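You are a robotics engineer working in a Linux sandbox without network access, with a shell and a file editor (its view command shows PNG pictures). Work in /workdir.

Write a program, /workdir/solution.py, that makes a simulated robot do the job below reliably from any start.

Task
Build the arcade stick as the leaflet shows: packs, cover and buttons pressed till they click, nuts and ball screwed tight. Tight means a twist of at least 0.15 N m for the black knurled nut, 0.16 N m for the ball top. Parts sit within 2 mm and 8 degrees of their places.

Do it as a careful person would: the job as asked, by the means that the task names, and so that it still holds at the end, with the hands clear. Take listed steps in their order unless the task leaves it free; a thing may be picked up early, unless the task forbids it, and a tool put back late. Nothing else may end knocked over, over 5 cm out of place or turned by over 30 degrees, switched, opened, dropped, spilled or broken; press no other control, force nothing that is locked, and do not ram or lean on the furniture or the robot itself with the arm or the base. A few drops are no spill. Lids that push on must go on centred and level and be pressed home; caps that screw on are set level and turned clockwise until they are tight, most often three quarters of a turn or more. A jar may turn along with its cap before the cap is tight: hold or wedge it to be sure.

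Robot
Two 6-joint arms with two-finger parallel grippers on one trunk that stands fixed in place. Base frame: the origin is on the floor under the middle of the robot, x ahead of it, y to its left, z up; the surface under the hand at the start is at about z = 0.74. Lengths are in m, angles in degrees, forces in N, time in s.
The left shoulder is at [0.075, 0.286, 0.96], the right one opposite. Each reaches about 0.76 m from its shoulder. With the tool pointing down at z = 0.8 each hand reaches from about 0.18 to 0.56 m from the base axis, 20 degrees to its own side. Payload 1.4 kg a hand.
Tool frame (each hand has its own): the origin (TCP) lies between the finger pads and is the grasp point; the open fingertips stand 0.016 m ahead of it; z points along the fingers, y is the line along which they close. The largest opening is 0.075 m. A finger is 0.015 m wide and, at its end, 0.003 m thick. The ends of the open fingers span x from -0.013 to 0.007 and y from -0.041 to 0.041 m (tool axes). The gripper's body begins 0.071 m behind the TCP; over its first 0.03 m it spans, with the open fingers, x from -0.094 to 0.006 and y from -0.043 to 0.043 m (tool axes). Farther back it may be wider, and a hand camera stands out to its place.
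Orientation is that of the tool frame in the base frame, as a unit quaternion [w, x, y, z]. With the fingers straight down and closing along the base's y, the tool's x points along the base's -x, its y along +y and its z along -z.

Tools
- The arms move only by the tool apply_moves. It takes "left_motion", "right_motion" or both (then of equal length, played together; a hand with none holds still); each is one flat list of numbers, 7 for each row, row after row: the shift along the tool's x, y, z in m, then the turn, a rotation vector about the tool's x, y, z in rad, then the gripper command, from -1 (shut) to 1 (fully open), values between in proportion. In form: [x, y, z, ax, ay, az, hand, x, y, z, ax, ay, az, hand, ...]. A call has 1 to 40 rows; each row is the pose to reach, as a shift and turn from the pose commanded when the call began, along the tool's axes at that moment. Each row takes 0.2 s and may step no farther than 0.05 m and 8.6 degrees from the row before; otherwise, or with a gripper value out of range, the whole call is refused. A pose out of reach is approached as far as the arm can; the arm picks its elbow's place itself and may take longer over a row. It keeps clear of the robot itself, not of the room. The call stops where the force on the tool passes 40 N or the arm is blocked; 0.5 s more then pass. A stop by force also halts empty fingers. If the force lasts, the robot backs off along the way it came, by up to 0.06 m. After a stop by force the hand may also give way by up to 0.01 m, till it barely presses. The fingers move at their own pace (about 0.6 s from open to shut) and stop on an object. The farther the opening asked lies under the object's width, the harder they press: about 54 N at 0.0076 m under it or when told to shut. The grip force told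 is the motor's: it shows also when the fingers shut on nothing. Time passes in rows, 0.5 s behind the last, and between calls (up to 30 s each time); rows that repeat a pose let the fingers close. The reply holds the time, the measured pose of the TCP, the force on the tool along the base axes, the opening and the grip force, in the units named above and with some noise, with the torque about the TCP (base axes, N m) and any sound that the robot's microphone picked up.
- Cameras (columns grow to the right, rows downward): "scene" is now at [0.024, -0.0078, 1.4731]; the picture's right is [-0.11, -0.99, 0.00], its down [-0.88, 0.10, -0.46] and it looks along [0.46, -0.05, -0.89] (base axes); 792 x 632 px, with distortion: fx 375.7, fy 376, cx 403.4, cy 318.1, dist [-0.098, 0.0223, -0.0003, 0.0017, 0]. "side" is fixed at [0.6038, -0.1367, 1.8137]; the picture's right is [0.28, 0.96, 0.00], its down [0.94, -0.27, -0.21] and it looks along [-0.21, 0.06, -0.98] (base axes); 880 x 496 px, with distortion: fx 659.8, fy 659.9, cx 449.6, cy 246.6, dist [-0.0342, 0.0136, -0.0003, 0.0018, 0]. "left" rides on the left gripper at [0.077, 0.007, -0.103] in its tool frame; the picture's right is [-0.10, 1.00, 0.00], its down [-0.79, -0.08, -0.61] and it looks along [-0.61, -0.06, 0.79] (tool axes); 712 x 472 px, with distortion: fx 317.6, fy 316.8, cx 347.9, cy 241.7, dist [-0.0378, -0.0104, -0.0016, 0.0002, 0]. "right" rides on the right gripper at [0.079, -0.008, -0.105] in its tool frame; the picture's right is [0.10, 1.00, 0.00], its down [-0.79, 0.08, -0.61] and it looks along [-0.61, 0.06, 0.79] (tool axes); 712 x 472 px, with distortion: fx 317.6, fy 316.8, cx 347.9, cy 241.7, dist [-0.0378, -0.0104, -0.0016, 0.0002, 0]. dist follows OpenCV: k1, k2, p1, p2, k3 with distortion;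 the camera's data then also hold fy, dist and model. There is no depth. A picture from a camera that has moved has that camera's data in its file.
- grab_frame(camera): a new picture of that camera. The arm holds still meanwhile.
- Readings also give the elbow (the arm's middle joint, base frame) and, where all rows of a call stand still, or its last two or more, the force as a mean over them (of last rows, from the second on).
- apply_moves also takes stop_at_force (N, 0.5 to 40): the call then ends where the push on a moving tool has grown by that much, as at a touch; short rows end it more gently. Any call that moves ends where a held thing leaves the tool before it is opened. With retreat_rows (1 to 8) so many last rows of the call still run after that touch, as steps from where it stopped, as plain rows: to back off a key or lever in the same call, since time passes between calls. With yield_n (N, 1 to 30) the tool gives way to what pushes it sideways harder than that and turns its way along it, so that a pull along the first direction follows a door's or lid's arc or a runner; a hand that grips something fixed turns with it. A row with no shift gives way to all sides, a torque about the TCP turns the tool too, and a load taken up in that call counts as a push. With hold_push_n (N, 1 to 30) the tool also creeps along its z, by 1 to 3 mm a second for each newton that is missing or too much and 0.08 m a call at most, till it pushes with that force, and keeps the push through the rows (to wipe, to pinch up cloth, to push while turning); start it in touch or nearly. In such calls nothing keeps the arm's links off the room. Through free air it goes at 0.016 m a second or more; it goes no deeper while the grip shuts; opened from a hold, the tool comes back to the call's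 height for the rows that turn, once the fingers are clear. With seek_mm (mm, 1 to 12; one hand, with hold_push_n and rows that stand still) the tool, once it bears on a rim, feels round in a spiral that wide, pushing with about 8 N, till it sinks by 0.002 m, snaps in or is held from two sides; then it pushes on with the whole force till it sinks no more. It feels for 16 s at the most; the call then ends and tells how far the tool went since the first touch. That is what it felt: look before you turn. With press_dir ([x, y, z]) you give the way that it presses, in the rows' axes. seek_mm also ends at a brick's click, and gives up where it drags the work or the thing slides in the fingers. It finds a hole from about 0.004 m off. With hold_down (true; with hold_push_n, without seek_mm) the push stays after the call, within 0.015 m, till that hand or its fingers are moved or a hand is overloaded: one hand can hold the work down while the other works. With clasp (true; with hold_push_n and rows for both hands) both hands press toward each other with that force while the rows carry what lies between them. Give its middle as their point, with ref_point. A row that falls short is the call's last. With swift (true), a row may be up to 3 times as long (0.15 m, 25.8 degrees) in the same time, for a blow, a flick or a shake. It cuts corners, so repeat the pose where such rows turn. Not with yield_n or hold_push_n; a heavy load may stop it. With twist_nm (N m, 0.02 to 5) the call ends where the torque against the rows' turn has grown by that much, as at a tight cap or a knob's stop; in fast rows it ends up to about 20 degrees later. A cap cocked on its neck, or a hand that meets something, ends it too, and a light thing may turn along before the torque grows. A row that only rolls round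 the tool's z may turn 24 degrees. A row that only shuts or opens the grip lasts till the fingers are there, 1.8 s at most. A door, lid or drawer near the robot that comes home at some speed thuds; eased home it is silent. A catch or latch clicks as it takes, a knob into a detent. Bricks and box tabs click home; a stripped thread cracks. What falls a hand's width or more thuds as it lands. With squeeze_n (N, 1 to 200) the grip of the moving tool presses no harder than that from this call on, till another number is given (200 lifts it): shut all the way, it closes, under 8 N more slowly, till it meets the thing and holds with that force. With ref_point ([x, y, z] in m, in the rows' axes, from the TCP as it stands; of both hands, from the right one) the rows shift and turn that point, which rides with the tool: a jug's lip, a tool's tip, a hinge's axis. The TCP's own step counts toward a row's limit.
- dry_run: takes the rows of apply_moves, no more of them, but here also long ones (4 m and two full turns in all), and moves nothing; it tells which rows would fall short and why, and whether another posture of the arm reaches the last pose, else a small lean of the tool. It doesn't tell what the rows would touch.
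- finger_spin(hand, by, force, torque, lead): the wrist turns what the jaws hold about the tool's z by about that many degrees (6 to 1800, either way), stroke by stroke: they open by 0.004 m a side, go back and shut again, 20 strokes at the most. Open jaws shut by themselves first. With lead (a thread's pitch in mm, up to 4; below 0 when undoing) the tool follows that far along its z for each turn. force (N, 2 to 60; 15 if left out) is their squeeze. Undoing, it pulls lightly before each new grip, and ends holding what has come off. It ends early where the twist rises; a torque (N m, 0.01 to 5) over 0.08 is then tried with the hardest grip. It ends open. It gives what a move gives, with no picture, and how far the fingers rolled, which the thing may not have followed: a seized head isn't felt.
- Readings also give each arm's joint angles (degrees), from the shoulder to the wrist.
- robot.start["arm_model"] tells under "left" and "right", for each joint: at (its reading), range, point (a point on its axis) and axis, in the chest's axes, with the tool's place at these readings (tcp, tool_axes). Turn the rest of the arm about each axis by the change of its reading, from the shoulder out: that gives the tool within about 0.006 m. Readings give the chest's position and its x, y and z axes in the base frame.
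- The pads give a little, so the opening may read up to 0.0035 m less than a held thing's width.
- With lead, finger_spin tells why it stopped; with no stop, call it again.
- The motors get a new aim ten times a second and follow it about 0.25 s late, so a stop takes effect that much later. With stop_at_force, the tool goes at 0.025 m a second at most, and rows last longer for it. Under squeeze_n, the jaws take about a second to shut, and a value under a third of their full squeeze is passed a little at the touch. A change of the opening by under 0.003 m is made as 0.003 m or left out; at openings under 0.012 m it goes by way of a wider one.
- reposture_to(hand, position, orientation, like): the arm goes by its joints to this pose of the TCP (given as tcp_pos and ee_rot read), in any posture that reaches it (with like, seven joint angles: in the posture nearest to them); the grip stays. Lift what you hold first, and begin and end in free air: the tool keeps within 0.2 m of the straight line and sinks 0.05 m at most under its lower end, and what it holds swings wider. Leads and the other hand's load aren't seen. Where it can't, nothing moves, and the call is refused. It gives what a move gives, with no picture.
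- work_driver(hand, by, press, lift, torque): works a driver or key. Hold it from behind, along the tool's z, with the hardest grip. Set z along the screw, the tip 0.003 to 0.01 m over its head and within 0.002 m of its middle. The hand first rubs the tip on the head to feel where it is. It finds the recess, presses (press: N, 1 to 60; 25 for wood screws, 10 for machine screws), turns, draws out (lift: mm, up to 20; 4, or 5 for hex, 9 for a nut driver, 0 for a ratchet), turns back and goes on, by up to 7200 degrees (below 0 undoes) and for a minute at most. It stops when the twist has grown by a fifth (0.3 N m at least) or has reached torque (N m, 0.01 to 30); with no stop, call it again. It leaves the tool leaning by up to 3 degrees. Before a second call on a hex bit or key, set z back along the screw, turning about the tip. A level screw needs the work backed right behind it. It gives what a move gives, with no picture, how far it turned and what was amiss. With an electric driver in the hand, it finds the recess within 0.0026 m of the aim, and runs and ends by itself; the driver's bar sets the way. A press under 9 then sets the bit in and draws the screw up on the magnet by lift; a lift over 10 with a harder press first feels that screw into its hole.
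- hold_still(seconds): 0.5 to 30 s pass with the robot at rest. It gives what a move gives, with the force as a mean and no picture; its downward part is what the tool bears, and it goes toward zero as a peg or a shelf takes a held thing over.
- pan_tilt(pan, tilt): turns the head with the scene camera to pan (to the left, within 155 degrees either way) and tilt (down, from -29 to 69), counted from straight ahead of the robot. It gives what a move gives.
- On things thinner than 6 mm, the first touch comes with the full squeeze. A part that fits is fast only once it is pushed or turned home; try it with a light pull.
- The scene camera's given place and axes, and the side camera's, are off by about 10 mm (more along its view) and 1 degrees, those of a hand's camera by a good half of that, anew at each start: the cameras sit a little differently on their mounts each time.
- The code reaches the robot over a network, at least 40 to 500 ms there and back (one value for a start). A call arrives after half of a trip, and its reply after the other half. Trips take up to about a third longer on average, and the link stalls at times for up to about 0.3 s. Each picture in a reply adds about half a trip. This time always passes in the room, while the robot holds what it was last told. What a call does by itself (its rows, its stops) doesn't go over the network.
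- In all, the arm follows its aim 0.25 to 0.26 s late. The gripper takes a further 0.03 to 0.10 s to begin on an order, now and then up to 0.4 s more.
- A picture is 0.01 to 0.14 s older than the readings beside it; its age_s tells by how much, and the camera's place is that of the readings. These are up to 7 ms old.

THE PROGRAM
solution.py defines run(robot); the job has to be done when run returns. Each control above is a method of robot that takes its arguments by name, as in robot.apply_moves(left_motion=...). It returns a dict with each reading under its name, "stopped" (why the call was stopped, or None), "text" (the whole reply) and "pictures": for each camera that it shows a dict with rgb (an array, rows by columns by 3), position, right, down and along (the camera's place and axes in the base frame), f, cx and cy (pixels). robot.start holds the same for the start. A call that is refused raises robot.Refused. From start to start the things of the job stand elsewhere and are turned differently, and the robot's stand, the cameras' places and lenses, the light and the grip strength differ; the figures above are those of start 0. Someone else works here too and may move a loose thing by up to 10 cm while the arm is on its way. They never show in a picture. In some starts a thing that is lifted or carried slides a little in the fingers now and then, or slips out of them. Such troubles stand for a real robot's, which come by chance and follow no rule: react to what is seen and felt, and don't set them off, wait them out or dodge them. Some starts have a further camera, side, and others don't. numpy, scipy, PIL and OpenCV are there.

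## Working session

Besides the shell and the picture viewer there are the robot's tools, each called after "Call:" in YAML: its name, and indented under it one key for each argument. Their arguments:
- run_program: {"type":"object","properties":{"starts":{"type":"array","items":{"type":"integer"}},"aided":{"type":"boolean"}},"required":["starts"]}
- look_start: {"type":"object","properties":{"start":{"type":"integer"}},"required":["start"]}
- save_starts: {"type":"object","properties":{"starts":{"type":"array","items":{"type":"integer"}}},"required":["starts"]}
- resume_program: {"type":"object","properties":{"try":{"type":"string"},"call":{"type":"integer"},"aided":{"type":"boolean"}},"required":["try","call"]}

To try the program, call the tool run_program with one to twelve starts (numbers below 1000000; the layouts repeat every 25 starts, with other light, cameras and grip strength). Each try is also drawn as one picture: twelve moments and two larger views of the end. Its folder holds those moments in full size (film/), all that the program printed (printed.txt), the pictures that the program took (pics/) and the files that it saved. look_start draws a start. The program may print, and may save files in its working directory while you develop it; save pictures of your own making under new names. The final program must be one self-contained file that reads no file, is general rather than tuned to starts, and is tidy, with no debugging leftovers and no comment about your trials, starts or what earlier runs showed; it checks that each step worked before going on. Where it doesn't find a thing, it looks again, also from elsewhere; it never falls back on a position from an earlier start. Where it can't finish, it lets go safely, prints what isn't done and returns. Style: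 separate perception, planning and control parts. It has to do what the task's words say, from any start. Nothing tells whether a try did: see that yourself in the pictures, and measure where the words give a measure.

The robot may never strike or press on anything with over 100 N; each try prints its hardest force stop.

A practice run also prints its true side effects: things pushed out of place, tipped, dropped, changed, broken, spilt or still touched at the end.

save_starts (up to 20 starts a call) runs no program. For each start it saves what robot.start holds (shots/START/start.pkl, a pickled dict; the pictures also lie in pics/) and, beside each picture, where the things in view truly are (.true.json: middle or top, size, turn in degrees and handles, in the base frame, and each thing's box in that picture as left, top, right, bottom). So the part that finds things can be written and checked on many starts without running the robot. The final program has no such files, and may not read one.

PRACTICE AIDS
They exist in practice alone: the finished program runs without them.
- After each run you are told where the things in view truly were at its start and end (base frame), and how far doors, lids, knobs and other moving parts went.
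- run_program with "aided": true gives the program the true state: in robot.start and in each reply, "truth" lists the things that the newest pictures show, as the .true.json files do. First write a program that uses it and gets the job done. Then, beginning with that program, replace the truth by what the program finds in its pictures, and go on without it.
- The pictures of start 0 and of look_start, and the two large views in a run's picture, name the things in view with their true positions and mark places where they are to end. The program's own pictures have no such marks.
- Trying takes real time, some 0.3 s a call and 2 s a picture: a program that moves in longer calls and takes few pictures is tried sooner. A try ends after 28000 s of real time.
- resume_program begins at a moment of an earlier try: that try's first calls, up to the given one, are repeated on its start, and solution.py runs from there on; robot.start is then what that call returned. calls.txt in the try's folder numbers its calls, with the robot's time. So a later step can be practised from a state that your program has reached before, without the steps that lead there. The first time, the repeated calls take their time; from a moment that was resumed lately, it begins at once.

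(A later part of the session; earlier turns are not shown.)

```bash
cd /workdir && cat src/k_scout.py src/g_world.py
```

```text
# ======================================================================================================================
# The job: finding the case and the parts
# ======================================================================================================================

HEAD_POSES = [(0, 58), (15, 52), (-15, 52), (0, 66)]
CLOSE_VIEW, WIDE_VIEW = 0.17, 0.26


class Crew:
    """The two hands. One works while the other keeps out of its way."""

    def __init__(self, robot, world):
        self.hands = {name: Hand(robot, name, world) for name in SIDES}
        self.planners = {name: hand.planner for name, hand in self.hands.items()}

    def use(self, name):
        for other in self.hands.values():
            if other.name != name:
                other.park()
        return self.hands.get(name)

    def park(self):
        self.use(None)

    def recover(self):
        for hand in self.hands.values():
            if not hand.is_parked():
                hand.recover()

    def other(self, hand):
        return next(other for other in self.hands.values() if other is not hand)

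    def holder(self):
        return next((hand for hand in self.hands.values() if hand.part is not None), None)

    def best(self, propose, what):
        """The hand that has the better proposal, and its pose."""
        choice = min((propose(hand) for hand in self.hands.values()), key=cost_of)
        if not np.isfinite(choice.cost):
            raise Mishap(f"no hand can {what}")
        return self.use(choice.hand), choice.tool


class Scout:
    """Keeps the world up to date: it takes pictures where they are needed."""

    def __init__(self, robot, world, crew):
        self.robot, self.world, self.crew = robot, world, crew
        self.head_poses = itertools.cycle(HEAD_POSES)

    def scene_picture(self):
        """A picture of the whole bench, with its camera placed by the case. The first one tells where the case is."""
        self.crew.park()
        for pan, tilt in itertools.islice(self.head_poses, len(HEAD_POSES)):
            self.robot.pan_tilt(pan=pan, tilt=tilt)
            picture = Picture(self.robot.grab_frame(camera="scene")["pictures"]["scene"])
            guess = search_case(picture, picture.free, shift(0.475, 0, CASE_TOP), 0.25, range(-6, 7, 3))
            fit = fit_pose(CASE_FACE, [(picture, picture.free)], guess, belief(15, 1), reaches=(3, 2, 2))
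            say("case", place_of(fit.frame) / MM, "support %.2f" % fit.support)  # dev
            if self.world.case is None and fit.support > 0.4:
                yaw = np.arctan2(fit.frame[1, 0], fit.frame[0, 0]) / DEG
                self.world.set_case(shift(*place_of(fit.frame)[:2], CASE_TOP) @ turn(Z, yaw))
                note("case", case=self.world.case)  # dev
            if self.world.case is not None and gap(fit.frame, self.world.case)[0] < 0.05:
                picture.camera = self.world.case @ inverse(fit.frame) @ picture.camera
                note("scene", picture=picture)  # dev
                return picture
        raise Mishap("the case was not found")

    def survey(self):
        """Finds the case and the parts roughly, and calibrates each arm on the case."""
        find_parts(self.world, self.scene_picture(), self.world.lacking(self.world.parts), 0.15)
        for name in SIDES:
            hand = self.crew.use(name)
            for posture in hand.planner.practice_views(hand.arm.joints, 6):
                hand.go_by_joints(posture)
                hand.look()
            if len(hand.calibration.sightings) < 4:
                raise Mishap(f"the {name} hand's camera did not find the case")

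    def view(self, target, distance=CLOSE_VIEW, slant=28, avoid=(), but=None):
        hand, tool = self.crew.best(lambda hand: hand.planner.viewpoint(target, hand.arm.joints, distance, slant, Z, avoid, but),
                                    "look there")
        hand.go(tool, FULL_OPENING)
        return hand.look()

    def examine(self, picture, part):
        """Brings a loose part and its neighbours up to date from a close view; tells whether the part is there."""
        overview = Overview(self.world, picture)
        there = identify(overview, part)
        for other in self.world.loose_parts():
            if other is not part and not other.views and other in self.world.parts and shows_well(picture, other, part):
                if not identify(overview, other) and other.support < 0.4:
                    self.world.parts.remove(other)
        return there

    def inspect(self, part):
        """Looks at a loose part from close by, and again from elsewhere unless it plainly stands there."""
        part.views, eyes, misses = [], [], 0
        while misses < 2 and len(part.views) < 2:
            picture = self.view(place_of(part.frame), avoid=eyes, but=part)
            eyes.append(picture.eye)
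            if not self.examine(picture, part):
                misses += 1
            elif self.world.stands_plainly(part):
                break
        if not part.views:
            self.world.blanks.append((part.kind, place_of(part.frame)))
            self.world.lose(part)

    def confirmed(self, kind, seat):
        """Inspects the loose parts that may be of this kind, till one is."""
        while True:
            candidates = [part for part in self.world.loose_parts()
                          if part.kind is kind or not part.views and part.kind in self.world.lookalikes(kind)]
            if not candidates:
                return None
            part = min(candidates, key=lambda part: (part.kind is not kind, part.setbacks, gap(part.frame, seat)[0]))
            self.inspect(part)
            if part.views and part.kind is kind:
                return part

    def search_pictures(self, kind):
        """Pictures of where such a part was last, of the whole bench, and of each stretch of it from close by."""
        last_places = [self.world.last_places.pop(kind)] if kind in self.world.last_places else []
        yield from self.wide_views(last_places)
        yield self.scene_picture(), 0.15
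        yield from self.wide_views(self.world.stretches())

    def wide_views(self, places):
        for place in places:
            try:
                yield self.view(np.r_[place[:2], self.world.floor(place)], WIDE_VIEW, 10), 0.3
            except Mishap:
                self.crew.recover()

    def locate(self, kind, seat):
        """A loose part of this kind that has just been seen from close by."""
        part, pictures = self.confirmed(kind, seat), self.search_pictures(kind)
        while part is None:
            picture, least_score = next(pictures, (None, None))
            if picture is None:
                self.world.forget_loose_parts()
                raise Mishap(f"no {kind.name} was found")
            find_parts(self.world, picture, self.world.lacking(self.world.parts), least_score)
            part = self.confirmed(kind, seat)
        return part

    def show(self, hand):
        """Shows the held ball to the other hand's camera to find its bore; tells whether it was found."""
        viewer, part = self.crew.other(hand), hand.part
        for _ in range(3):
            showing = hand.planner.showing_pose(hand.in_hand, hand.arm.joints, hand.spheres())
            if showing.tool is None:
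                break
            hand.go(showing.tool)
            part.frame, self.world.raised_hands[hand.name] = hand.load, hand.tool
            view = viewer.planner.viewpoint(place_of(part.frame), viewer.arm.joints, 0.2, 20, -axis_of(part.frame))
            if view.tool is None:
                break
            viewer.go(view.tool, FULL_OPENING)
            picture = viewer.look()
            in_front = [hull for hull in hand.hulls()
                        if norm(hull.mean(0) - picture.eye) < norm(place_of(part.frame) - picture.eye) - 8 * MM]
            found = find_bore(part, picture, picture.without(in_front, 4), 10 * MM)
            hand.in_hand = pose((inverse(hand.tool) @ part.frame)[:3, :3], place_of(hand.in_hand))
            viewer.park()
            if found:
                return True
        return False
# ======================================================================================================================
# What is known of the bench
# ======================================================================================================================

@dataclass(eq=False)
class Part:
    """A part is loose, held or mounted. `views` are the close views of it where it lies; `unseen` are the directions
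    in which a ball's bore may yet be; `turned` is how far the fingers have turned on it since it was mounted."""
    kind: Kind
    frame: np.ndarray
    state: str = "loose"
    views: list = field(default_factory=list)
    support: float = 0.0
    setbacks: int = 0
    turned: float = 0.0
    is_fast: bool = False
    unseen: np.ndarray = field(default_factory=lambda: spread_directions(500))


@dataclass
class Obstacle:
    """Surfaces are exactly known and may be approached closely; all else is better given room."""
    shape: Shape
    frame: np.ndarray
    margin: float = 1.5 * MM
    is_surface: bool = False

    def __post_init__(self):
        corners = carry(self.frame, self.shape.corners)
        self.low, self.high, self.inward = corners.min(0), corners.max(0), inverse(self.frame)


def inside_by(area, points):
    """How far points lie inside a rectangle; below zero outside it."""
    return np.minimum(points[..., :2] - area[0], area[1] - points[..., :2]).min(-1)


class World:
    def __init__(self):
        self.case, self.washer_place, self.parts, self.uprights, self.fixtures = None, None, [], [], []
        self.blanks, self.last_places, self.raised_hands = [], {}, {}

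    def set_case(self, case):
        self.case, self.washer_place = case, place_of(case @ STAND_POSE) * [1, 1, 0] + WASHER_STAND_TOP * Z
        self.uprights = [Obstacle(CASE_BODY, case, 1 * MM, True), Obstacle(CASE_STUDS, case), Obstacle(PEGS, case),
                         Obstacle(CARD, case, 2 * MM), Obstacle(STAND_PIN, case @ STAND_POSE),
                         Obstacle(LEAFLET, case @ LEAFLET_POSE, 8 * MM)]
        self.fixtures += [Obstacle(shape, case, 1 * MM, True) for shape in (MAT, TABLE)]
        self.fixtures += [Obstacle(STAND_FOOT, case @ STAND_POSE)] + self.uprights

    def on_bench(self, points):
        return carry(inverse(self.case), points)

    def obstacles(self, hand=None, but=None):
        found = [Obstacle(part.kind.shape, part.frame) for part in self.parts if part is not but and part.state != "held"]
        for other in SIDES:
            if hand not in (None, other):
                found.append(Obstacle(PARKED_ARM, pose(place=shoulder_of(other)), 20 * MM))
                if other in self.raised_hands:
                    found.append(Obstacle(WHOLE_HAND, self.raised_hands[other], 12 * MM))
        return self.fixtures + found

    def floor(self, point):
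        """The height of what lies under a point."""
        local = self.on_bench(point)
        if inside_by(CASE_AREA, local) > 0:
            return CASE_TOP
        if norm((point - self.washer_place)[:2]) < 6 * MM:
            return WASHER_STAND_TOP
        return MAT_TOP if inside_by(MAT_AREA, local) > 0 else TABLE_TOP

    def resting(self, kind, attitude, point):
        """The pose of a part that is turned so and rests on what lies under the point."""
        return pose(attitude[:3, :3], np.r_[point[:2], self.floor(point) + kind.shape.depth(attitude)])

    def at_mat_edge(self, kind, point):
        return abs(inside_by(MAT_AREA, self.on_bench(point))) < kind.shape.radius + 8 * MM

    def stands_plainly(self, part):
        return part.kind is not BALL and part.frame[2, 2] > 0.998 and not self.at_mat_edge(part.kind, place_of(part.frame))

    def stretches(self):
        """Places whose surroundings together cover the table, the far ones first."""
        places = grid((0.19, 0.03, -0.13), np.linspace(0.4, -0.46, 6), [0.0]).reshape(3, 6, 3)
        places[1] = places[1, ::-1]
        return carry(self.case, places.reshape(-1, 3))

    def loose_parts(self):
        return [part for part in self.parts if part.state == "loose"]

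    def lose(self, part):
        self.parts.remove(part)
        self.last_places[part.kind] = place_of(part.frame)

    def forget_loose_parts(self):
        self.parts, self.blanks = [part for part in self.parts if part.state != "loose"], []

    def parts_at(self, point):
        return [part for part in self.parts
                if part.state != "held" and part.kind.shape.distance(carry(inverse(part.frame), point)) < 2 * MM]

    def is_blank(self, kind, point):
        """Whether a close look has shown that no such part is there."""
        return any(other is kind and norm(place - point) < 0.015 for other, place in self.blanks)

    def lacking(self, parts):
        """The kinds that the leaflet calls for beyond the given parts."""
        return list((Counter(step.kind for step in LEAFLET_STEPS) - Counter(part.kind for part in parts)).elements())

    def lookalikes(self, kind):
        unmounted = self.lacking(part for part in self.parts if part.state == "mounted")
        return [kind] + [other for group in LOOKALIKES if kind in group for other in group
                         if other is not kind and other in unmounted]

    def hulls(self, but=None, unchecked=True):
        """The corners of each convex piece of the parts."""
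        return [carry(part.frame, piece.corners) for part in self.parts for piece in part.kind.shape.pieces
                if part is not but and (unchecked or part.views or part.state != "loose")]
```

```bash
cd /workdir && cat src/d_things.py src/b_arm.py dev/devhead.py dev/logonly.py dev/build.py dev/fake.py dev/lib.py dev/p2.sh
```

```text
# ======================================================================================================================
# The hand and the things of the job (dimensions in mm)
# ======================================================================================================================

TABLE_TOP, MAT_TOP, WASHER_STAND_TOP, CASE_TOP = 0.740, 0.748, 0.7567, 0.798
FINGERTIP = 16 * MM
FINGER_RIDGE = np.array([[4.95, 2.79, 16.2], [5.09, 7.62, -11.25], [5.6, 22.1, -47.35]]) * MM
FINGER_BACK = np.array([[4.93, 0.06, 15.95], [-5.99, 0.1, 16.0], [-18.61, 0.08, 1.85], [-41.5, 1.57, -24.0]]) * MM


def finger_outline(opening):
    """The edges of the dark fingers that stand out against the room in the hand's own camera."""
    edges = []
    for side, (line, outward) in itertools.product((1, -1), ((FINGER_RIDGE, Y), (FINGER_BACK, -Y))):
        line = (line + opening / 2 * Y) * [1, side, 1]
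        edges.append(edge_samples(line[:-1], line[1:], 2.5 * MM, outward=side * outward, tint=-BRIGHT, sort=MARK))
    return Shape([], edges)


def hand_hulls(opening):
    """Convex pieces that cover the fingers and the gripper's body in the hand's own camera."""
    sections = [[(x, y, z) for x in (front, back) for y in (-0.3, thick)] for front, back, thick, z in
                ((5.3, -6.5, 3.1, 16.5), (5.5, -30, 7.9, -11), (9, -75, 30, -64))]
    fingers = [(np.vstack(sections[i:i + 2]) * MM + opening / 2 * Y) * [1, side, 1] for i in (0, 1) for side in (1, -1)]
    return fingers + [block(110, 130, -85, -58, at=(-43, 0)).corners]


def finger_spheres():
    """Spheres (x, y, z, radius) that fill the finger whose pad lies in the plane y = 0."""
    spheres = []
    for z in (14.6, 11, 6, 0, -7, -15, -25, -37, -50, -62):
        radius = np.interp(z, (-53, -11, 16), (24.7, 7.6, 2.8)) / 2
        front, back = 6 - radius, np.interp(z, (-62, -41, 2, 16), (-82, -57, -19, -6.5)) + radius
        spheres += [(x, radius, z, radius) for x in np.linspace(back, front, int((front - back) / (radius + 2.5)) + 2)]
    return np.array(spheres) * MM


FINGER_SPHERES = finger_spheres()
BODY_SPHERES = np.array([(x, y, -88, 21) for x in (-79, -56, -33, -10) for y in (-33, -11, 11, 33)]
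                        + [(-44, 0, -125, 44), (-44, 0, -175, 47), (-44, 0, -235, 52), (15, 0, -120, 17),
                           (45, 0, -115, 17), (78, 0, -104, 28)]) * MM


def hand_spheres(opening):
    finger = FINGER_SPHERES + [0, opening / 2, 0, 0]
    return np.vstack([finger, finger * [1, -1, 1, 1], BODY_SPHERES])


LARGE_HOLES = [(-4, -8), (10, -45), (10, -82), (4, -119), (-42, -8), (-28, -45), (-28, -82), (-34, -119)]
SMALL_HOLES = [(62, -45), (62, -82), (62, -119)]
BATTERY_BAY, ENCODER_BAY, COVER_PLACE, LEVER_HOLE = (62, 103), (62, 48), (62, 76.5), (-28, 92)
STUDS = [(14, 92), (-70, 92)]

CASE_HOLES = ([circle(24) * 15 + at for at in LARGE_HOLES] + [circle(24) * 12 + at for at in SMALL_HOLES]
              + [rectangle(21.6, 21.6) + LEVER_HOLE, rectangle(14.5, 24.5) + BATTERY_BAY, rectangle(14.5, 21.5) + ENCODER_BAY])
CASE_STRIPE, CASE_RIM = rectangle(2.1, 72) + (-75.8, -57.5), rectangle(95, 150)
CASE_FACE = Shape([], [*[mark(hole, 0, -BRIGHT, spacing=5) for hole in CASE_HOLES],
                       mark(CASE_STRIPE, 0, -Y, spacing=8), mark(CASE_RIM, 0, BRIGHT, spacing=8)])
CASE_BODY = Shape([block(190, 300, -50, 0)])
CASE_STUDS = Shape([block(5, 5, 0, 12, at) for at in STUDS])
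CASE_RAILS = [rectangle(20, 3) + (62, y) for y in (20, 133)]

# The bench round the case, in the case's frame: the mat's and the table's outlines and what stands on them.
CASE_AREA, MAT_AREA, TABLE_AREA = np.array([[[-95, -150], [95, 150]], [[-176, -370], [124, 370]],
                                            [[-201, -555], [330, 485]]]) * MM
MAT = Shape([block(300, 740, -58, -50, (-26, 0))], tint=-BRIGHT, spacing=10)
TABLE = Shape([block(546, 1300, -100, -58, (72, -165))], spacing=100)
PEGS = Shape([block(6, 6, -50, -41, (-64, y)) for y in (195, 315)])
STAND_FOOT, STAND_PIN, STAND_POSE = Shape([rod(10, -50, -41.5)]), Shape([rod(5.5, -41.5, -37.5)]), shift(-0.064, 0.255)
CARD = Shape([block(12, 86, -50, -4, (120, 325))])
LEAFLET, LEAFLET_POSE = Shape([block(60, 424, -10, 302, (25, 0))], spacing=100), shift(0.135, 0, -0.05) @ turn(Y, 33)
CHEST = Shape([block(320, 860, 800, 856), block(120, 120, 856, 1500)], spacing=100)
SHOULDER, PARKED_ARM = Shape([rod(58, -100, 70)], spacing=100), Shape([rod(75, -80, 300)], spacing=100)
WHOLE_HAND = Shape([block(205, 125, -320, -60, (4, 0)), block(85, 95, -60, 16, (-32, 0))], spacing=100)


ANY_LEAN = np.arange(0, 360, 7.5)
CORNER_FIRST = np.add.outer([0, 90, 180, 270], np.arange(22.5, 68, 3.75)).ravel()


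def pinch(bite, leans):
    """Poses of the tool whose fingertips pass the origin by `bite` mm, turned from pointing up by `leans`."""
    return turn(Y, leans) @ shift(0.3 * bite * MM, 0, bite * MM - FINGERTIP)


def pinches(height, bite, width, closings=np.eye(4), cost=0.0, leans=ANY_LEAN):
    """Grasps that shut on a point of a part's axis."""
    frames = shift(z=height * MM) @ products(closings, pinch(bite, leans))
    return [(frame, width * MM, cost) for frame in frames]


class Kind:
    """A sort of part: its shape, how it may be grasped, the spins that leave it as it was, and how it can rest."""

    def __init__(self, name, colour, shape, grasps, spins, rests, label=None, flips=np.eye(4)):
        self.name, self.colour, self.label, self.shape, self.rests = name, colour, label, shape, rests
        self.period, self.is_round = 360 / spins, spins > 2
        self.spins = products(flips, turn(Z, np.arange(spins) * self.period))
        frames, widths, costs = map(np.array, zip(*grasps))
        free = np.ones(len(frames), bool)
        for width in np.unique(widths):
            spheres, chosen = hand_spheres(width + 2 * MM), widths == width
            free[chosen] = (shape.distance(carry(frames[chosen], spheres[:, :3])) - spheres[:, 3]).min(1) > 0
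        self.grasps, self.widths, self.costs = frames[free], widths[free], costs[free]

    def turn_between(self, first, second):
        return gap(first @ self.spins, second)[1].min()


UPRIGHT, ON_END, ON_SIDE, UPSIDE_DOWN = np.eye(4), turn(Y, 90), turn(X, 90), turn(X, 180)
BOTH_WAYS, CROSSWISE, FLATWISE = turn(Z, [0, 180]), turn(Z, [90, 270]), turn(X, [90, 270])
TINTS = {name: np.array(tint) / 2 for name, tint in dict(
    red=(1, -0.6, -0.4), orange=(0.8, 0, -0.8), yellow=(0.45, 0.45, -0.9), green=(-0.7, 1, -0.3),
    blue=(-0.8, 0, 0.8), purple=(0.25, -0.9, 0.65), white=2 * BRIGHT).items()}


def button(colour, hole):
    pieces = [lathe((hole - 1.5, -14.5), (hole - 0.35, -12.6), (hole - 0.35, 6.5)), rod(hole + 1.45, 6.5, 9.6),
              lathe((hole - 2.7, 9.6), (hole - 2.7, 12.6), (0.7 * hole - 2, 13.9), (2, 14.5))]
    grasps = pinches(8, 4, 2 * hole + 3) + pinches(8, 7, 2 * hole + 3, cost=-0.3)
    return Kind(f"{colour} button", colour, Shape(pieces, tint=TINTS[colour]), grasps, 24, [UPRIGHT, turn(Y, 85), UPSIDE_DOWN])


def pack(name, length, colour, stripe):
    shape = Shape([block(length - 0.3, 27.5, -9, 8.8)], [mark(rectangle(4, 11) + (length / 2 - 6.2, 0), 8.8, TINTS[stripe])],
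                  TINTS[colour])
    grasps = (pinches(5, 3, 28, BOTH_WAYS) + pinches(5, 3, length, CROSSWISE, 0.5) + pinches(0, 4, 28, BOTH_WAYS, 0.5)
              + pinches(0, 4, length, CROSSWISE, 1) + pinches(0, 4, 18, FLATWISE, 1)
              + pinches(7.5, 1.5, length, CROSSWISE, 1, CORNER_FIRST))
    return Kind(name, colour, shape, grasps, 1, [UPRIGHT, ON_SIDE, inverse(ON_SIDE), UPSIDE_DOWN], stripe)


def bore(radius, z, facing=1):
    return mark(circle(16) * radius, z, -BRIGHT, facing)


BALL_RADIUS = 17.5
BATTERY = pack("battery pack", 48, "blue", "red")
ENCODER = pack("encoder", 42, "purple", "white")
COVER = Kind("bay cover", "black", Shape([block(120.6, 41.8, -7, 6.9)], spacing=4),
             [grasp for x in (0, -22, 22, -44, 44) for grasp in pinches(2, 4, 42, shift(x * MM), (x / 40) ** 2)], 2, [UPRIGHT])
LEVER = Kind("lever unit", "grey",
             Shape([block(40, 40, -34.5, -8), block(104, 54, -8, -6), rod(4.55, -6, 25.3), rod(2.6, 25.3, 34.3)],
                   [mark(circle(12) * 3 + (x, 0), -6, -BRIGHT) for x in (-42, 42)], spacing=4),
             pinches(15, 9, 9, turn(Z, np.arange(0, 180, 15))), 2, [UPRIGHT])
NUT = Kind("knurled nut", "black",
           Shape([rod(6, -7, -3), lathe((10.2, -3), (10.9, -2), (10.9, 6), (10.2, 7))], [bore(2.5, 7), bore(2.5, -7, -1)]),
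           pinches(2, 5, 22) + pinches(2, 3, 22, cost=0.5) + pinches(3, 1.5, 22, cost=1.5, leans=CORNER_FIRST),
           24, [UPRIGHT, ON_END, turn(Y, 42), UPSIDE_DOWN])
SLEEVE = Kind("shaft sleeve", "white", Shape([rod(6.85, -14.5, 14.5)], [bore(4.8, 14.5), bore(4.8, -14.5, -1)], BRIGHT),
              pinches(5, 7, 14) + pinches(0, 4, 14, cost=0.5) + pinches(0, 1.5, 14, cost=1, leans=CORNER_FIRST),
              24, [UPRIGHT, ON_END], flips=turn(X, [0, 180]))
WASHER = Kind("dust washer", "black", Shape([rod(19, -1, 1)], [mark(circle(16) * 7.5, 1, 0 * BRIGHT)]),
              pinches(0, 3.5, 38) + pinches(0, -0.3, 38, cost=3), 24, [UPRIGHT])
BALL = Kind("ball top", "red", Shape([ball(BALL_RADIUS, -17.1)], tint=TINTS["red"]),
            pinches(0, 8, 35) + pinches(0, 8, 35, turn(X, [-40, -20, 20, 40]), 0.7), 24, [UPRIGHT, ON_END])
BUTTONS = {colour: button(colour, 15) for colour in ("red", "yellow", "green", "blue")}
BUTTONS.update({colour: button(colour, 12) for colour in ("white", "orange")})
SEARCH_ORDER = [(BALL, BUTTONS["red"]), (BATTERY, BUTTONS["blue"]), (ENCODER,), (BUTTONS["green"],), (BUTTONS["yellow"],),
                (BUTTONS["orange"],), (COVER,), (BUTTONS["white"],), (LEVER,), (NUT, WASHER), (SLEEVE,)]
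LOOKALIKES = [(BALL, BUTTONS["red"]), (BATTERY, BUTTONS["blue"]), (NUT, WASHER), (SLEEVE, BUTTONS["white"])]


@dataclass
class Snap:
    """A part that is pushed home till it clicks: while it is held, or afterwards with the fingertips."""
    force: float
    while_held: bool = False


@dataclass
class Thread:
    """A part that is screwed on by about `length` degrees.

    The fingers take it at `height` on its axis with `bite` (mm). Under `squeeze` they slip a good way above the twist
    that makes it tight, and far below one that would strip it.
    """
    length: float
    tight: float
    height: float
    bite: float
    width: float
    squeeze: float
    while_held: bool = True


class Step:
    """One part's place on the case, and heights above that place in mm: coming down, the part meets its counterpart at
    `entry`; the hand aims as low as `lowest`, and lets go at `let_go`. It may arrive tipped up by one of `tilts`."""

    def __init__(self, kind, at, z, entry, lowest, let_go, fastening=None, yaw=0, tilts=(0,)):
        self.kind, self.fastening, self.tilts = kind, fastening, tilts
        self.seat = shift(at[0] * MM, at[1] * MM, z * MM) @ turn(Z, yaw)
        self.entry, self.lowest, self.let_go = entry * MM, lowest * MM, let_go * MM

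    def stages(self):
        """The heights through which the part is lowered, with a check at each."""
        top = self.entry + 4 * MM
        return np.linspace(top, self.lowest, int((top - self.lowest) / (11.5 * MM)) + 2)

    def arrivals(self):
        """The poses in which the part may be let go, tipped about its near lower edge."""
        hinge = carry(self.seat, self.kind.shape.corners).min(0)
        return shift(z=self.let_go) @ about(hinge, turn(Y, np.negative(self.tilts))) @ self.seat


LEAFLET_STEPS = [
    Step(BATTERY, BATTERY_BAY, 1, 8, 2, 0, Snap(12, while_held=True), yaw=90),
    Step(ENCODER, ENCODER_BAY, 1, 8, 2, 0, Snap(12, while_held=True), yaw=90),
    Step(COVER, COVER_PLACE, 7, 10, -2, 1, Snap(26), yaw=90, tilts=(0, 5, 10, 15)),
    Step(LEVER, LEVER_HOLE, 8, 27, -3, 0),
    *[Step(NUT, at, 10, 9, 2, 5, Thread(2200, 0.15, 2, 4, 22, 200)) for at in STUDS],
    Step(SLEEVE, LEVER_HOLE, 17, 40, 10, 10),
    Step(WASHER, LEVER_HOLE, 4, 29, 7, 7),
    Step(BALL, LEVER_HOLE, 51, 9, 2, 6, Thread(2200, 0.16, 2, 9, 35, 15)),
    *[Step(BUTTONS[colour], at, -6.5, 21, 10, 10, Snap(14)) for colour, at in zip(
        "white orange white red yellow green blue green blue red yellow".split(), SMALL_HOLES + LARGE_HOLES)]]


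# ======================================================================================================================
# Model of the arms
# ======================================================================================================================

SIDES = {"left": 1.0, "right": -1.0}
JOINT_LIMITS = np.array([[-148, 173], [-88, 118], [2, 175], [-88, 88], [2, 178], [-118, 118]], float)
UPPER_ARM, FOREARM, FOREARM_BEND, WRIST, HAND, FINGER_BEND = 0.264, 0.245, 0.06, 0.074, 0.1663, 0.044
SHOULDER_ARM = 0.02
FULL_OPENING = 0.075
POINTING_DOWN = turn(Y, 180)
LINK_MASSES = np.array([1.2, 1.0, 0.45, 0.35, 0.7])


def shoulder_of(hand):
    return np.array([0.06, 0.3 * SIDES[hand], 0.96])


def tool_pose(place, yaw, pitch=0.0):
    """The fingers point down, leaning away from the hand's camera by `pitch`."""
    return pose(place=place) @ turn(Z, yaw) @ turn(Y, -np.asarray(pitch, float)) @ POINTING_DOWN


def chain(hand, joints):
    """The tool's pose, and a point on each joint's axis and its direction."""
    side, q = SIDES[hand], np.moveaxis(np.asarray(joints, float), -1, 0)
    links = [(shoulder_of(hand), -side * Z, q[0]), (SHOULDER_ARM * X, Y, q[1]), (UPPER_ARM * Z, Y, q[2] - 90),
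             (FOREARM * X + FOREARM_BEND * Z, Y, q[3]), (WRIST * X, side * Z, q[4] - 90), (HAND / 2 * X, -side * X, q[5])]
    frame, points, axes = np.eye(4), [], []
    for offset, axis, angle in links:
        frame = frame @ pose(place=offset) @ turn(axis, angle)
        points.append(place_of(frame))
        axes.append(frame[..., :3, :3] @ axis)
    tool = frame @ shift(HAND / 2) @ turn(Y, 90) @ shift(FINGER_BEND)
    return tool, np.stack(points, -2), np.stack(axes, -2)


def solve_joints(hand, tool):
    """The joint angles that give a pose of the tool; NaN where it is too far away."""
    side, along, across = SIDES[hand], axis_of(tool), axis_of(tool, 0)
    wrist = place_of(tool) - HAND * along - FINGER_BEND * across - shoulder_of(hand)
    heading = np.arctan2(wrist[..., 1], wrist[..., 0])
    outward = np.stack([np.cos(heading), np.sin(heading), 0 * heading], -1)
    sideways = np.cross(Z, outward)
    yaw = np.arcsin(np.clip(dot(along, sideways), -1, 1))
    pitch = np.arctan2(-along[..., 2], dot(along, outward))
    pitch = np.where(pitch < -np.pi / 2, pitch + 2 * np.pi, pitch)
    out, up = dot(wrist, outward) - SHOULDER_ARM - WRIST * np.cos(pitch), wrist[..., 2] + WRIST * np.sin(pitch)
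    forearm = np.hypot(FOREARM, FOREARM_BEND)
    cosine = (out ** 2 + up ** 2 - UPPER_ARM ** 2 - forearm ** 2) / (2 * UPPER_ARM * forearm)
    bend = np.arccos(np.where(abs(cosine) <= 1, cosine, np.nan))
    shoulder = np.arctan2(out, up) - np.arctan2(forearm * np.sin(bend), UPPER_ARM + forearm * np.cos(bend))
    elbow = bend + np.arctan2(FOREARM_BEND, FOREARM)
    unrolled = -np.sin(pitch)[..., None] * outward - np.cos(pitch)[..., None] * Z
    roll = np.arctan2(dot(np.cross(unrolled, across), along), dot(unrolled, across))
    return np.stack([-side * heading, shoulder, elbow, pitch - shoulder - elbow + np.pi / 2,
                     np.pi / 2 + side * yaw, -side * roll], -1) / DEG


def jacobian(hand, joints):
    """Shift and turn of the tool (rows) for a radian of each joint (columns)."""
    tool, points, axes = chain(hand, joints)
    return np.swapaxes(np.concatenate([np.cross(axes, place_of(tool)[..., None, :] - points), axes], -1), -1, -2)


def gravity_torques(hand, joints):
    tool, points, axes = chain(hand, joints)
    gripper = place_of(tool @ shift(-0.03, 0, -0.095))
    centres = np.stack([points[..., 1:3, :].mean(-2), points[..., 2:4, :].mean(-2), points[..., 4, :],
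                        points[..., 5, :], gripper], -2)
    moments = np.cross(centres[..., None, :, :] - points[..., None, :], -9.81 * LINK_MASSES[:, None] * Z)
    borne = np.arange(1, 6) >= np.arange(6)[:, None]
    return (dot(moments, axes[..., None, :]) * borne).sum(-1)


import os,pickle,time,re,traceback,sys
np.set_printoptions(precision=2,suppress=True,linewidth=190)
NOW=[0]; LOG=[]; NCALL=[0]; TRUTH=[None]
def note(tag,**kw):
    if 'picture' in kw:
        p=kw.pop('picture'); kw.update(camera=p.camera,told=p.told,tool=getattr(p,'tool',None)); p.number=NCALL[0]
    LOG.append(dict(tag=tag,call=NCALL[0],cpu=time.process_time(),**kw))
    if tag=='say': 
        with open('say.txt','a') as f: f.write('%d %.0fs %s\n'%(NCALL[0],NOW[0],kw['text']))
def say(*a): note('say',text=' '.join(str(x) for x in a))
def dump(): pickle.dump(LOG,open('log.pkl','wb'))
class Counted:
    def __init__(s,r): s.r=r; s.start=r.start; s.Refused=r.Refused
    def __getattr__(s,n):
        def f(**kw):
            NCALL[0]+=1; r=getattr(s.r,n)(**kw); NOW[0]=r.get('t',NOW[0])
            if 'truth' in r and n=='grab_frame': LOG.append(dict(tag='truth',call=NCALL[0],truth=r['truth'])); TRUTH[0]=r['truth']
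            extra=[l for l in r.get('text','').split('\n') if not re.match(r'(t:|stops so far|left_|right_|chest|head |(left|right) joints allow)',l)]
            if n!='grab_frame' and (extra or r.get('stopped')): say('   >>',n,r.get('stopped'),' | '.join(e for e in extra if not r.get('stopped') or r['stopped'] not in e)[:400])
            return r
        return f
PU=np.array([MM]*3+[DEG]*3)
START=int(re.search(r'start(\d+)',os.getcwd()).group(1)) if 'start' in os.getcwd() else 0
NAMES={'lever':LEVER,'sleeve':SLEEVE,'washer':WASHER,'battery':BATTERY,'encoder':ENCODER,'cover':COVER,'nut':NUT,'ball':BALL,**{c+' button':k for c,k in BUTTONS.items()}}
def kind_of(n): return ([k for s,k in NAMES.items() if s in n]+[None])[0]
def tell(part):
    if TRUTH[0]: say('  truth',[(t['centre'],t['yaw'],t['tilt']) for t in TRUTH[0] if kind_of(t['name']) is part.kind and norm(np.array(t['centre'])-place_of(part.frame))<.04])
def watch(hand,part):
    if TRUTH[0] and part.turned>1700: hand.robot.grab_frame(camera=hand.name); NOPIC.append(NCALL[0]); note('extra'); tell(part)
NOPIC=[]
_carry=Builder.carry_out
def carry_out(s,step):
    say('=====',LEAFLET_STEPS.index(step),step.kind.name,'cpu %.0f'%time.process_time()); dump(); _carry(s,step); say('  done',step.kind.name,'fast',s.mounted[step].is_fast)
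Builder.carry_out=carry_out
_persist=Builder.persist
def persist(s,action,*a):
    try: ok=_persist(s,action,*a)
    except Exception: traceback.print_exc(); say('CRASH',traceback.format_exc()); s.crew.recover(); ok=False
    if not ok: say('GAVE UP',action.__name__)
    return ok or bool(a)
Builder.persist=persist
def main(robot): Builder(robot).build()
def run(robot):
    robot=Counted(robot)
    try: main(robot)
    except Exception: traceback.print_exc(); say('CRASH',traceback.format_exc())
    say('END cpu %.0f'%time.process_time()); dump()
_seated=Builder.is_seated
def is_seated(s,part):
    ok=_seated(s,part); say('SEATED' if ok else 'NOT SEATED',part.kind.name); tell(part); return True
Builder.is_seated=is_seated
ATTEMPTS=4
import glob,sys
# usage: build.py [final | extra files...]
src=''.join(open(f).read() for f in sorted(glob.glob('/workdir/src/[a-z]_*.py')))
if sys.argv[1:]==['final']:
    src=''.join(l for l in src.splitlines(True) if not l.rstrip().endswith('# dev'))
else:
    src+='\n'+open('/workdir/dev/devhead.py').read()+''.join('\n'+open(f).read() for f in sys.argv[1:])
open('/workdir/solution.py','w').write(src.rstrip()+'\n'); compile(src,'solution.py','exec'); print(len(src.splitlines()),'lines')
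# offline smoke test: perfect arm, blank pictures, perception replaced by the truth
import sys,os,pickle; start=int(sys.argv[1]); d=f'/tmp/fake_start{start}'; os.makedirs(d,exist_ok=True); src=open('/workdir/solution.py').read(); st=pickle.load(open(f'/workdir/shots/{start%25}/start.pkl','rb')); TR=pickle.load(open('/workdir/dev/truth.pkl','rb'))
os.chdir(d); open('say.txt','w').close(); exec(compile(src,'solution.py','exec'))
_t=open('/workdir/dev/t_plan.py').read(); exec(_t[_t.index('IDS='):_t.index("if __name__")].replace("'dev/","'/workdir/dev/"))
class Fake:
    class Refused(Exception): pass
    def __init__(s): s.start=st; s.t=0; s.q={h:np.delete(st[h+'_joint angles'],2) for h in SIDES}; s.w={h:.075 for h in SIDES}; s.width=0; s.extra=''
    def reply(s):
        r=dict(t=s.t,stopped=None,text='t: 0'+s.extra)
        for h in SIDES:
            T=chain(h,s.q[h])[0]; r.update({h+'_joint angles':np.insert(s.q[h],2,0),h+'_tcp_pos':place_of(T),h+'_ee_rot':np.roll(Rotation.from_matrix(T[:3,:3]).as_quat(),1),h+'_gripper_width':s.w[h],h+'_grasp_force':0,h+'_wrist_force':[0,0,0],h+'_ft_torque':[0,0,0]})
        return r
    def apply_moves(s,left_motion=None,right_motion=None,**kw):
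        for h,m in (('left',left_motion),('right',right_motion)):
            if m is None: continue
            m=np.reshape(m,(-1,7)); assert len(m)<=40 and np.isfinite(m).all() and abs(m[:,6]).max()<=1; T=np.concatenate([np.eye(4)[None],twist(m[:,:6])]); d,a=gap(T[:-1],T[1:]); k=3 if kw.get('swift') else 1; assert d.max()<=.05*k and a.max()<=8.6*k,(d.max(),a.max())
            q=solve_joints(h,chain(h,s.aim[h] if hasattr(s,'aim') else s.q[h])[0]@T[1:]); assert np.isfinite(q).all() and (q>JOINT_LIMITS[:,0]).all() and (q<JOINT_LIMITS[:,1]).all(),q
            if not hasattr(s,'aim'): s.aim=dict(s.q)
            s.aim[h]=q[-1]
            for x in q: s.q[h]=np.clip(s.q[h],x+SAG-FRICTION,x+SAG+FRICTION)
            w=(m[-1,6]+1)/2*.075; s.w[h]=w if w>0 else WIDTH[0]-.001; s.t+=.2*len(m)+.8
        return s.reply()
    def reposture_to(s,hand,like,**kw): s.q[hand]=np.delete(like,2); getattr(s,'aim',{})[hand]=s.q[hand]; return s.reply()
    def pan_tilt(s,**kw): return s.reply()
    def grab_frame(s,camera): p=dict(st['pictures'][camera]); p['rgb']=p['rgb']*0+100; return dict(pictures={camera:p})
WIDTH=[0]; _pick=Hand.pick
def pick(s,part,g): WIDTH[0]=g.width; _pick(s,part,g)
Hand.pick=pick
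def survey(s):
    W=truth_world(start%25,np.random.default_rng(start)); s.world.set_case(W.case); s.world.parts=W.parts; s.crew.park()
    for n in SIDES:
        h=s.crew.use(n)
        for q in h.planner.practice_views(h.arm.joints,6): h.go_by_joints(q)
Scout.survey=survey
def identify(o,part): part.views=part.views+[None]; part.frame=part.frame if part.kind is BALL or 3<angle_between(axis_of(part.frame),Z)<60 else o.resting(part.kind,levelled(part.kind,part.frame),place_of(part.frame)); return True
Overview=lambda w,p:w; find_bore=lambda *a:True; fit_held=lambda p,k,i:i; height_on_seat=lambda *a:0; fit_case=lambda *a:None; search_case=lambda p,f,g,*a:g
_push=Hand.push; Hand.push=lambda s,l:(_push(s,l),True)[1]; _hd=Hand.is_held_down; Hand.is_held_down=lambda s:(_hd(s),True)[1]
def scene_picture(s): raise Mishap('no scene')
Scout.scene_picture=scene_picture
LEAFLET_STEPS[:]=LEAFLET_STEPS[:12]; run(Fake()); os.system('grep -A%s -E "MISHAP|CRASH|GAVE|END" say.txt | cut -c1-200'%(sys.argv[2] if len(sys.argv)>2 else 0))
import glob,pickle,time,sys,json
for f in sorted(glob.glob('/workdir/src/[a-h]_*.py')): exec(compile(open(f).read(),f,'exec'))
NOTES=[]
def note(tag,**kw): NOTES.append(dict(tag=tag,**kw))
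PU=np.array([MM]*3+[DEG]*3); LOUD=[0]
def say(*a):
    if LOUD[0]: print(*a)
np.set_printoptions(precision=2,suppress=True,linewidth=190)
def quaternion_pose(place,w): return pose(Rotation.from_quat(np.roll(w,-1)).as_matrix(),place)
def overlay(pic,items,centre=None,half=60,sc=4,free=None):
    c=pic.project(place_of(items[0][1]) if centre is None else centre); x0,y0=np.round(c).astype(int)-half
    im=(255*(pic.rgb/255.)**.7).astype(np.uint8)
    if free is not None: im=np.where(free[...,None]>0,im,im//2+np.uint8([0,0,60]))
    im=cv2.warpAffine(im[...,::-1].copy(),np.array([[sc,0,-x0*sc],[0,sc,-y0*sc]],float),(int(2*half*sc),)*2,flags=cv2.INTER_CUBIC)
    for sh,fr in items:
        e,_,px,ac=pic.edge_lines(sh,fr)
        for u,k in zip(px,e['sort']): cv2.circle(im,tuple(np.round((u-[x0,y0])*sc).astype(int).tolist()),1,(255,0,255) if k==MARK else (255,255,0),-1)
    return im
def montage(ims,cols,out='v/a.png',labels=None):
    h=max(i.shape[0] for i in ims); w=max(i.shape[1] for i in ims); M=np.zeros(((len(ims)+cols-1)//cols*h,cols*w,3),np.uint8)
    for k,im in enumerate(ims):
        if labels: im=cv2.putText(im.copy(),str(labels[k]),(3,14),0,0.45,(0,255,255),1)
        M[k//cols*h:k//cols*h+im.shape[0],k%cols*w:k%cols*w+im.shape[1]]=im
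    cv2.imwrite(out,M)
class Run:
    def __init__(s,d):
        s.d=d if '/' in d else glob.glob('/workdir/runs/'+d+'*')[0]; s.L=pickle.load(open(s.d+'/log.pkl','rb'))
        s.files=sorted(f for f in glob.glob(s.d+'/pics/*.png') if not f.split('/')[-1].startswith('000'))
        s.looks=[l for l in s.L if l['tag']=='look']; hf=[f for f in s.files if 'scene' not in f and 'side' not in f]
        for l,f in zip(s.looks,hf): l['file']=f
        s.by={l['call']:l for l in s.looks}; s.scenes=[f for f in s.files if 'scene' in f]
    def raw(s,f):
        j=json.load(open(f[:-4]+'.json')); j['rgb']=cv2.imread(f)[...,::-1]; return Picture(j)
    def pic(s,call):
        l=s.by[min(s.by,key=lambda c:abs(c-call))]; p=s.raw(l['file']); p.camera=l['camera']; p.tool=l['tool']; p.call=p.number=l['call']; p.hand=l['hand']
        p.free=p.without([carry(p.tool,x) for x in hand_hulls(l['opening'])],3); return p
    def fit(s,call): return [l for l in s.L if l['tag']=='fit' and l['call']==call][-1]
KINDS={k.name:k for k in (BATTERY,ENCODER,COVER,LEVER,NUT,SLEEVE,WASHER,BALL,*BUTTONS.values())}
TR=pickle.load(open('/workdir/dev/truth.pkl','rb'))
NAMES={'lever':LEVER,'sleeve':SLEEVE,'washer':WASHER,'battery':BATTERY,'encoder':ENCODER,'cover':COVER,'nut':NUT,'ball':BALL,**{c+' button':k for c,k in BUTTONS.items()}}
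def kind_of(n): return [k for s,k in NAMES.items() if s in n][0]
DATA=sorted(glob.glob('/workdir/runs/01[12]_start*'))
def dataset(d):
    r=Run(d); r.s=int(d.split('start')[-1])%25; r.W=W=World(); W.set_case([l for l in r.L if l['tag']=='case'][0]['case']); T=TR[r.s]
    w=[t for t in T if 'washer' in t['name']][0]['centre']; M=W.case@inverse(shift(w[0]+.066,w[1]-.255,CASE_TOP))
    r.truth=[(kind_of(t['name']),carry(M,np.array(t['centre'])),t) for t in T]
    r.scene=p=r.raw(r.scenes[0]); g=search_case(p,p.free,W.case,.04,[0]); f=fit_pose(CASE_FACE,[(p,p.free)],g,belief(15,1),reaches=(3,2,2)); p.camera=W.case@inverse(f.frame)@p.camera
    return r
export OMP_NUM_THREADS=1 OPENBLAS_NUM_THREADS=1; s=$1; shift; (python3 $s 0 2 "$@" > /tmp/o0 2>&1 & python3 $s 1 2 "$@" > /tmp/o1 2>&1; wait); sort -s -n -k1,1 /tmp/o0 /tmp/o1
```

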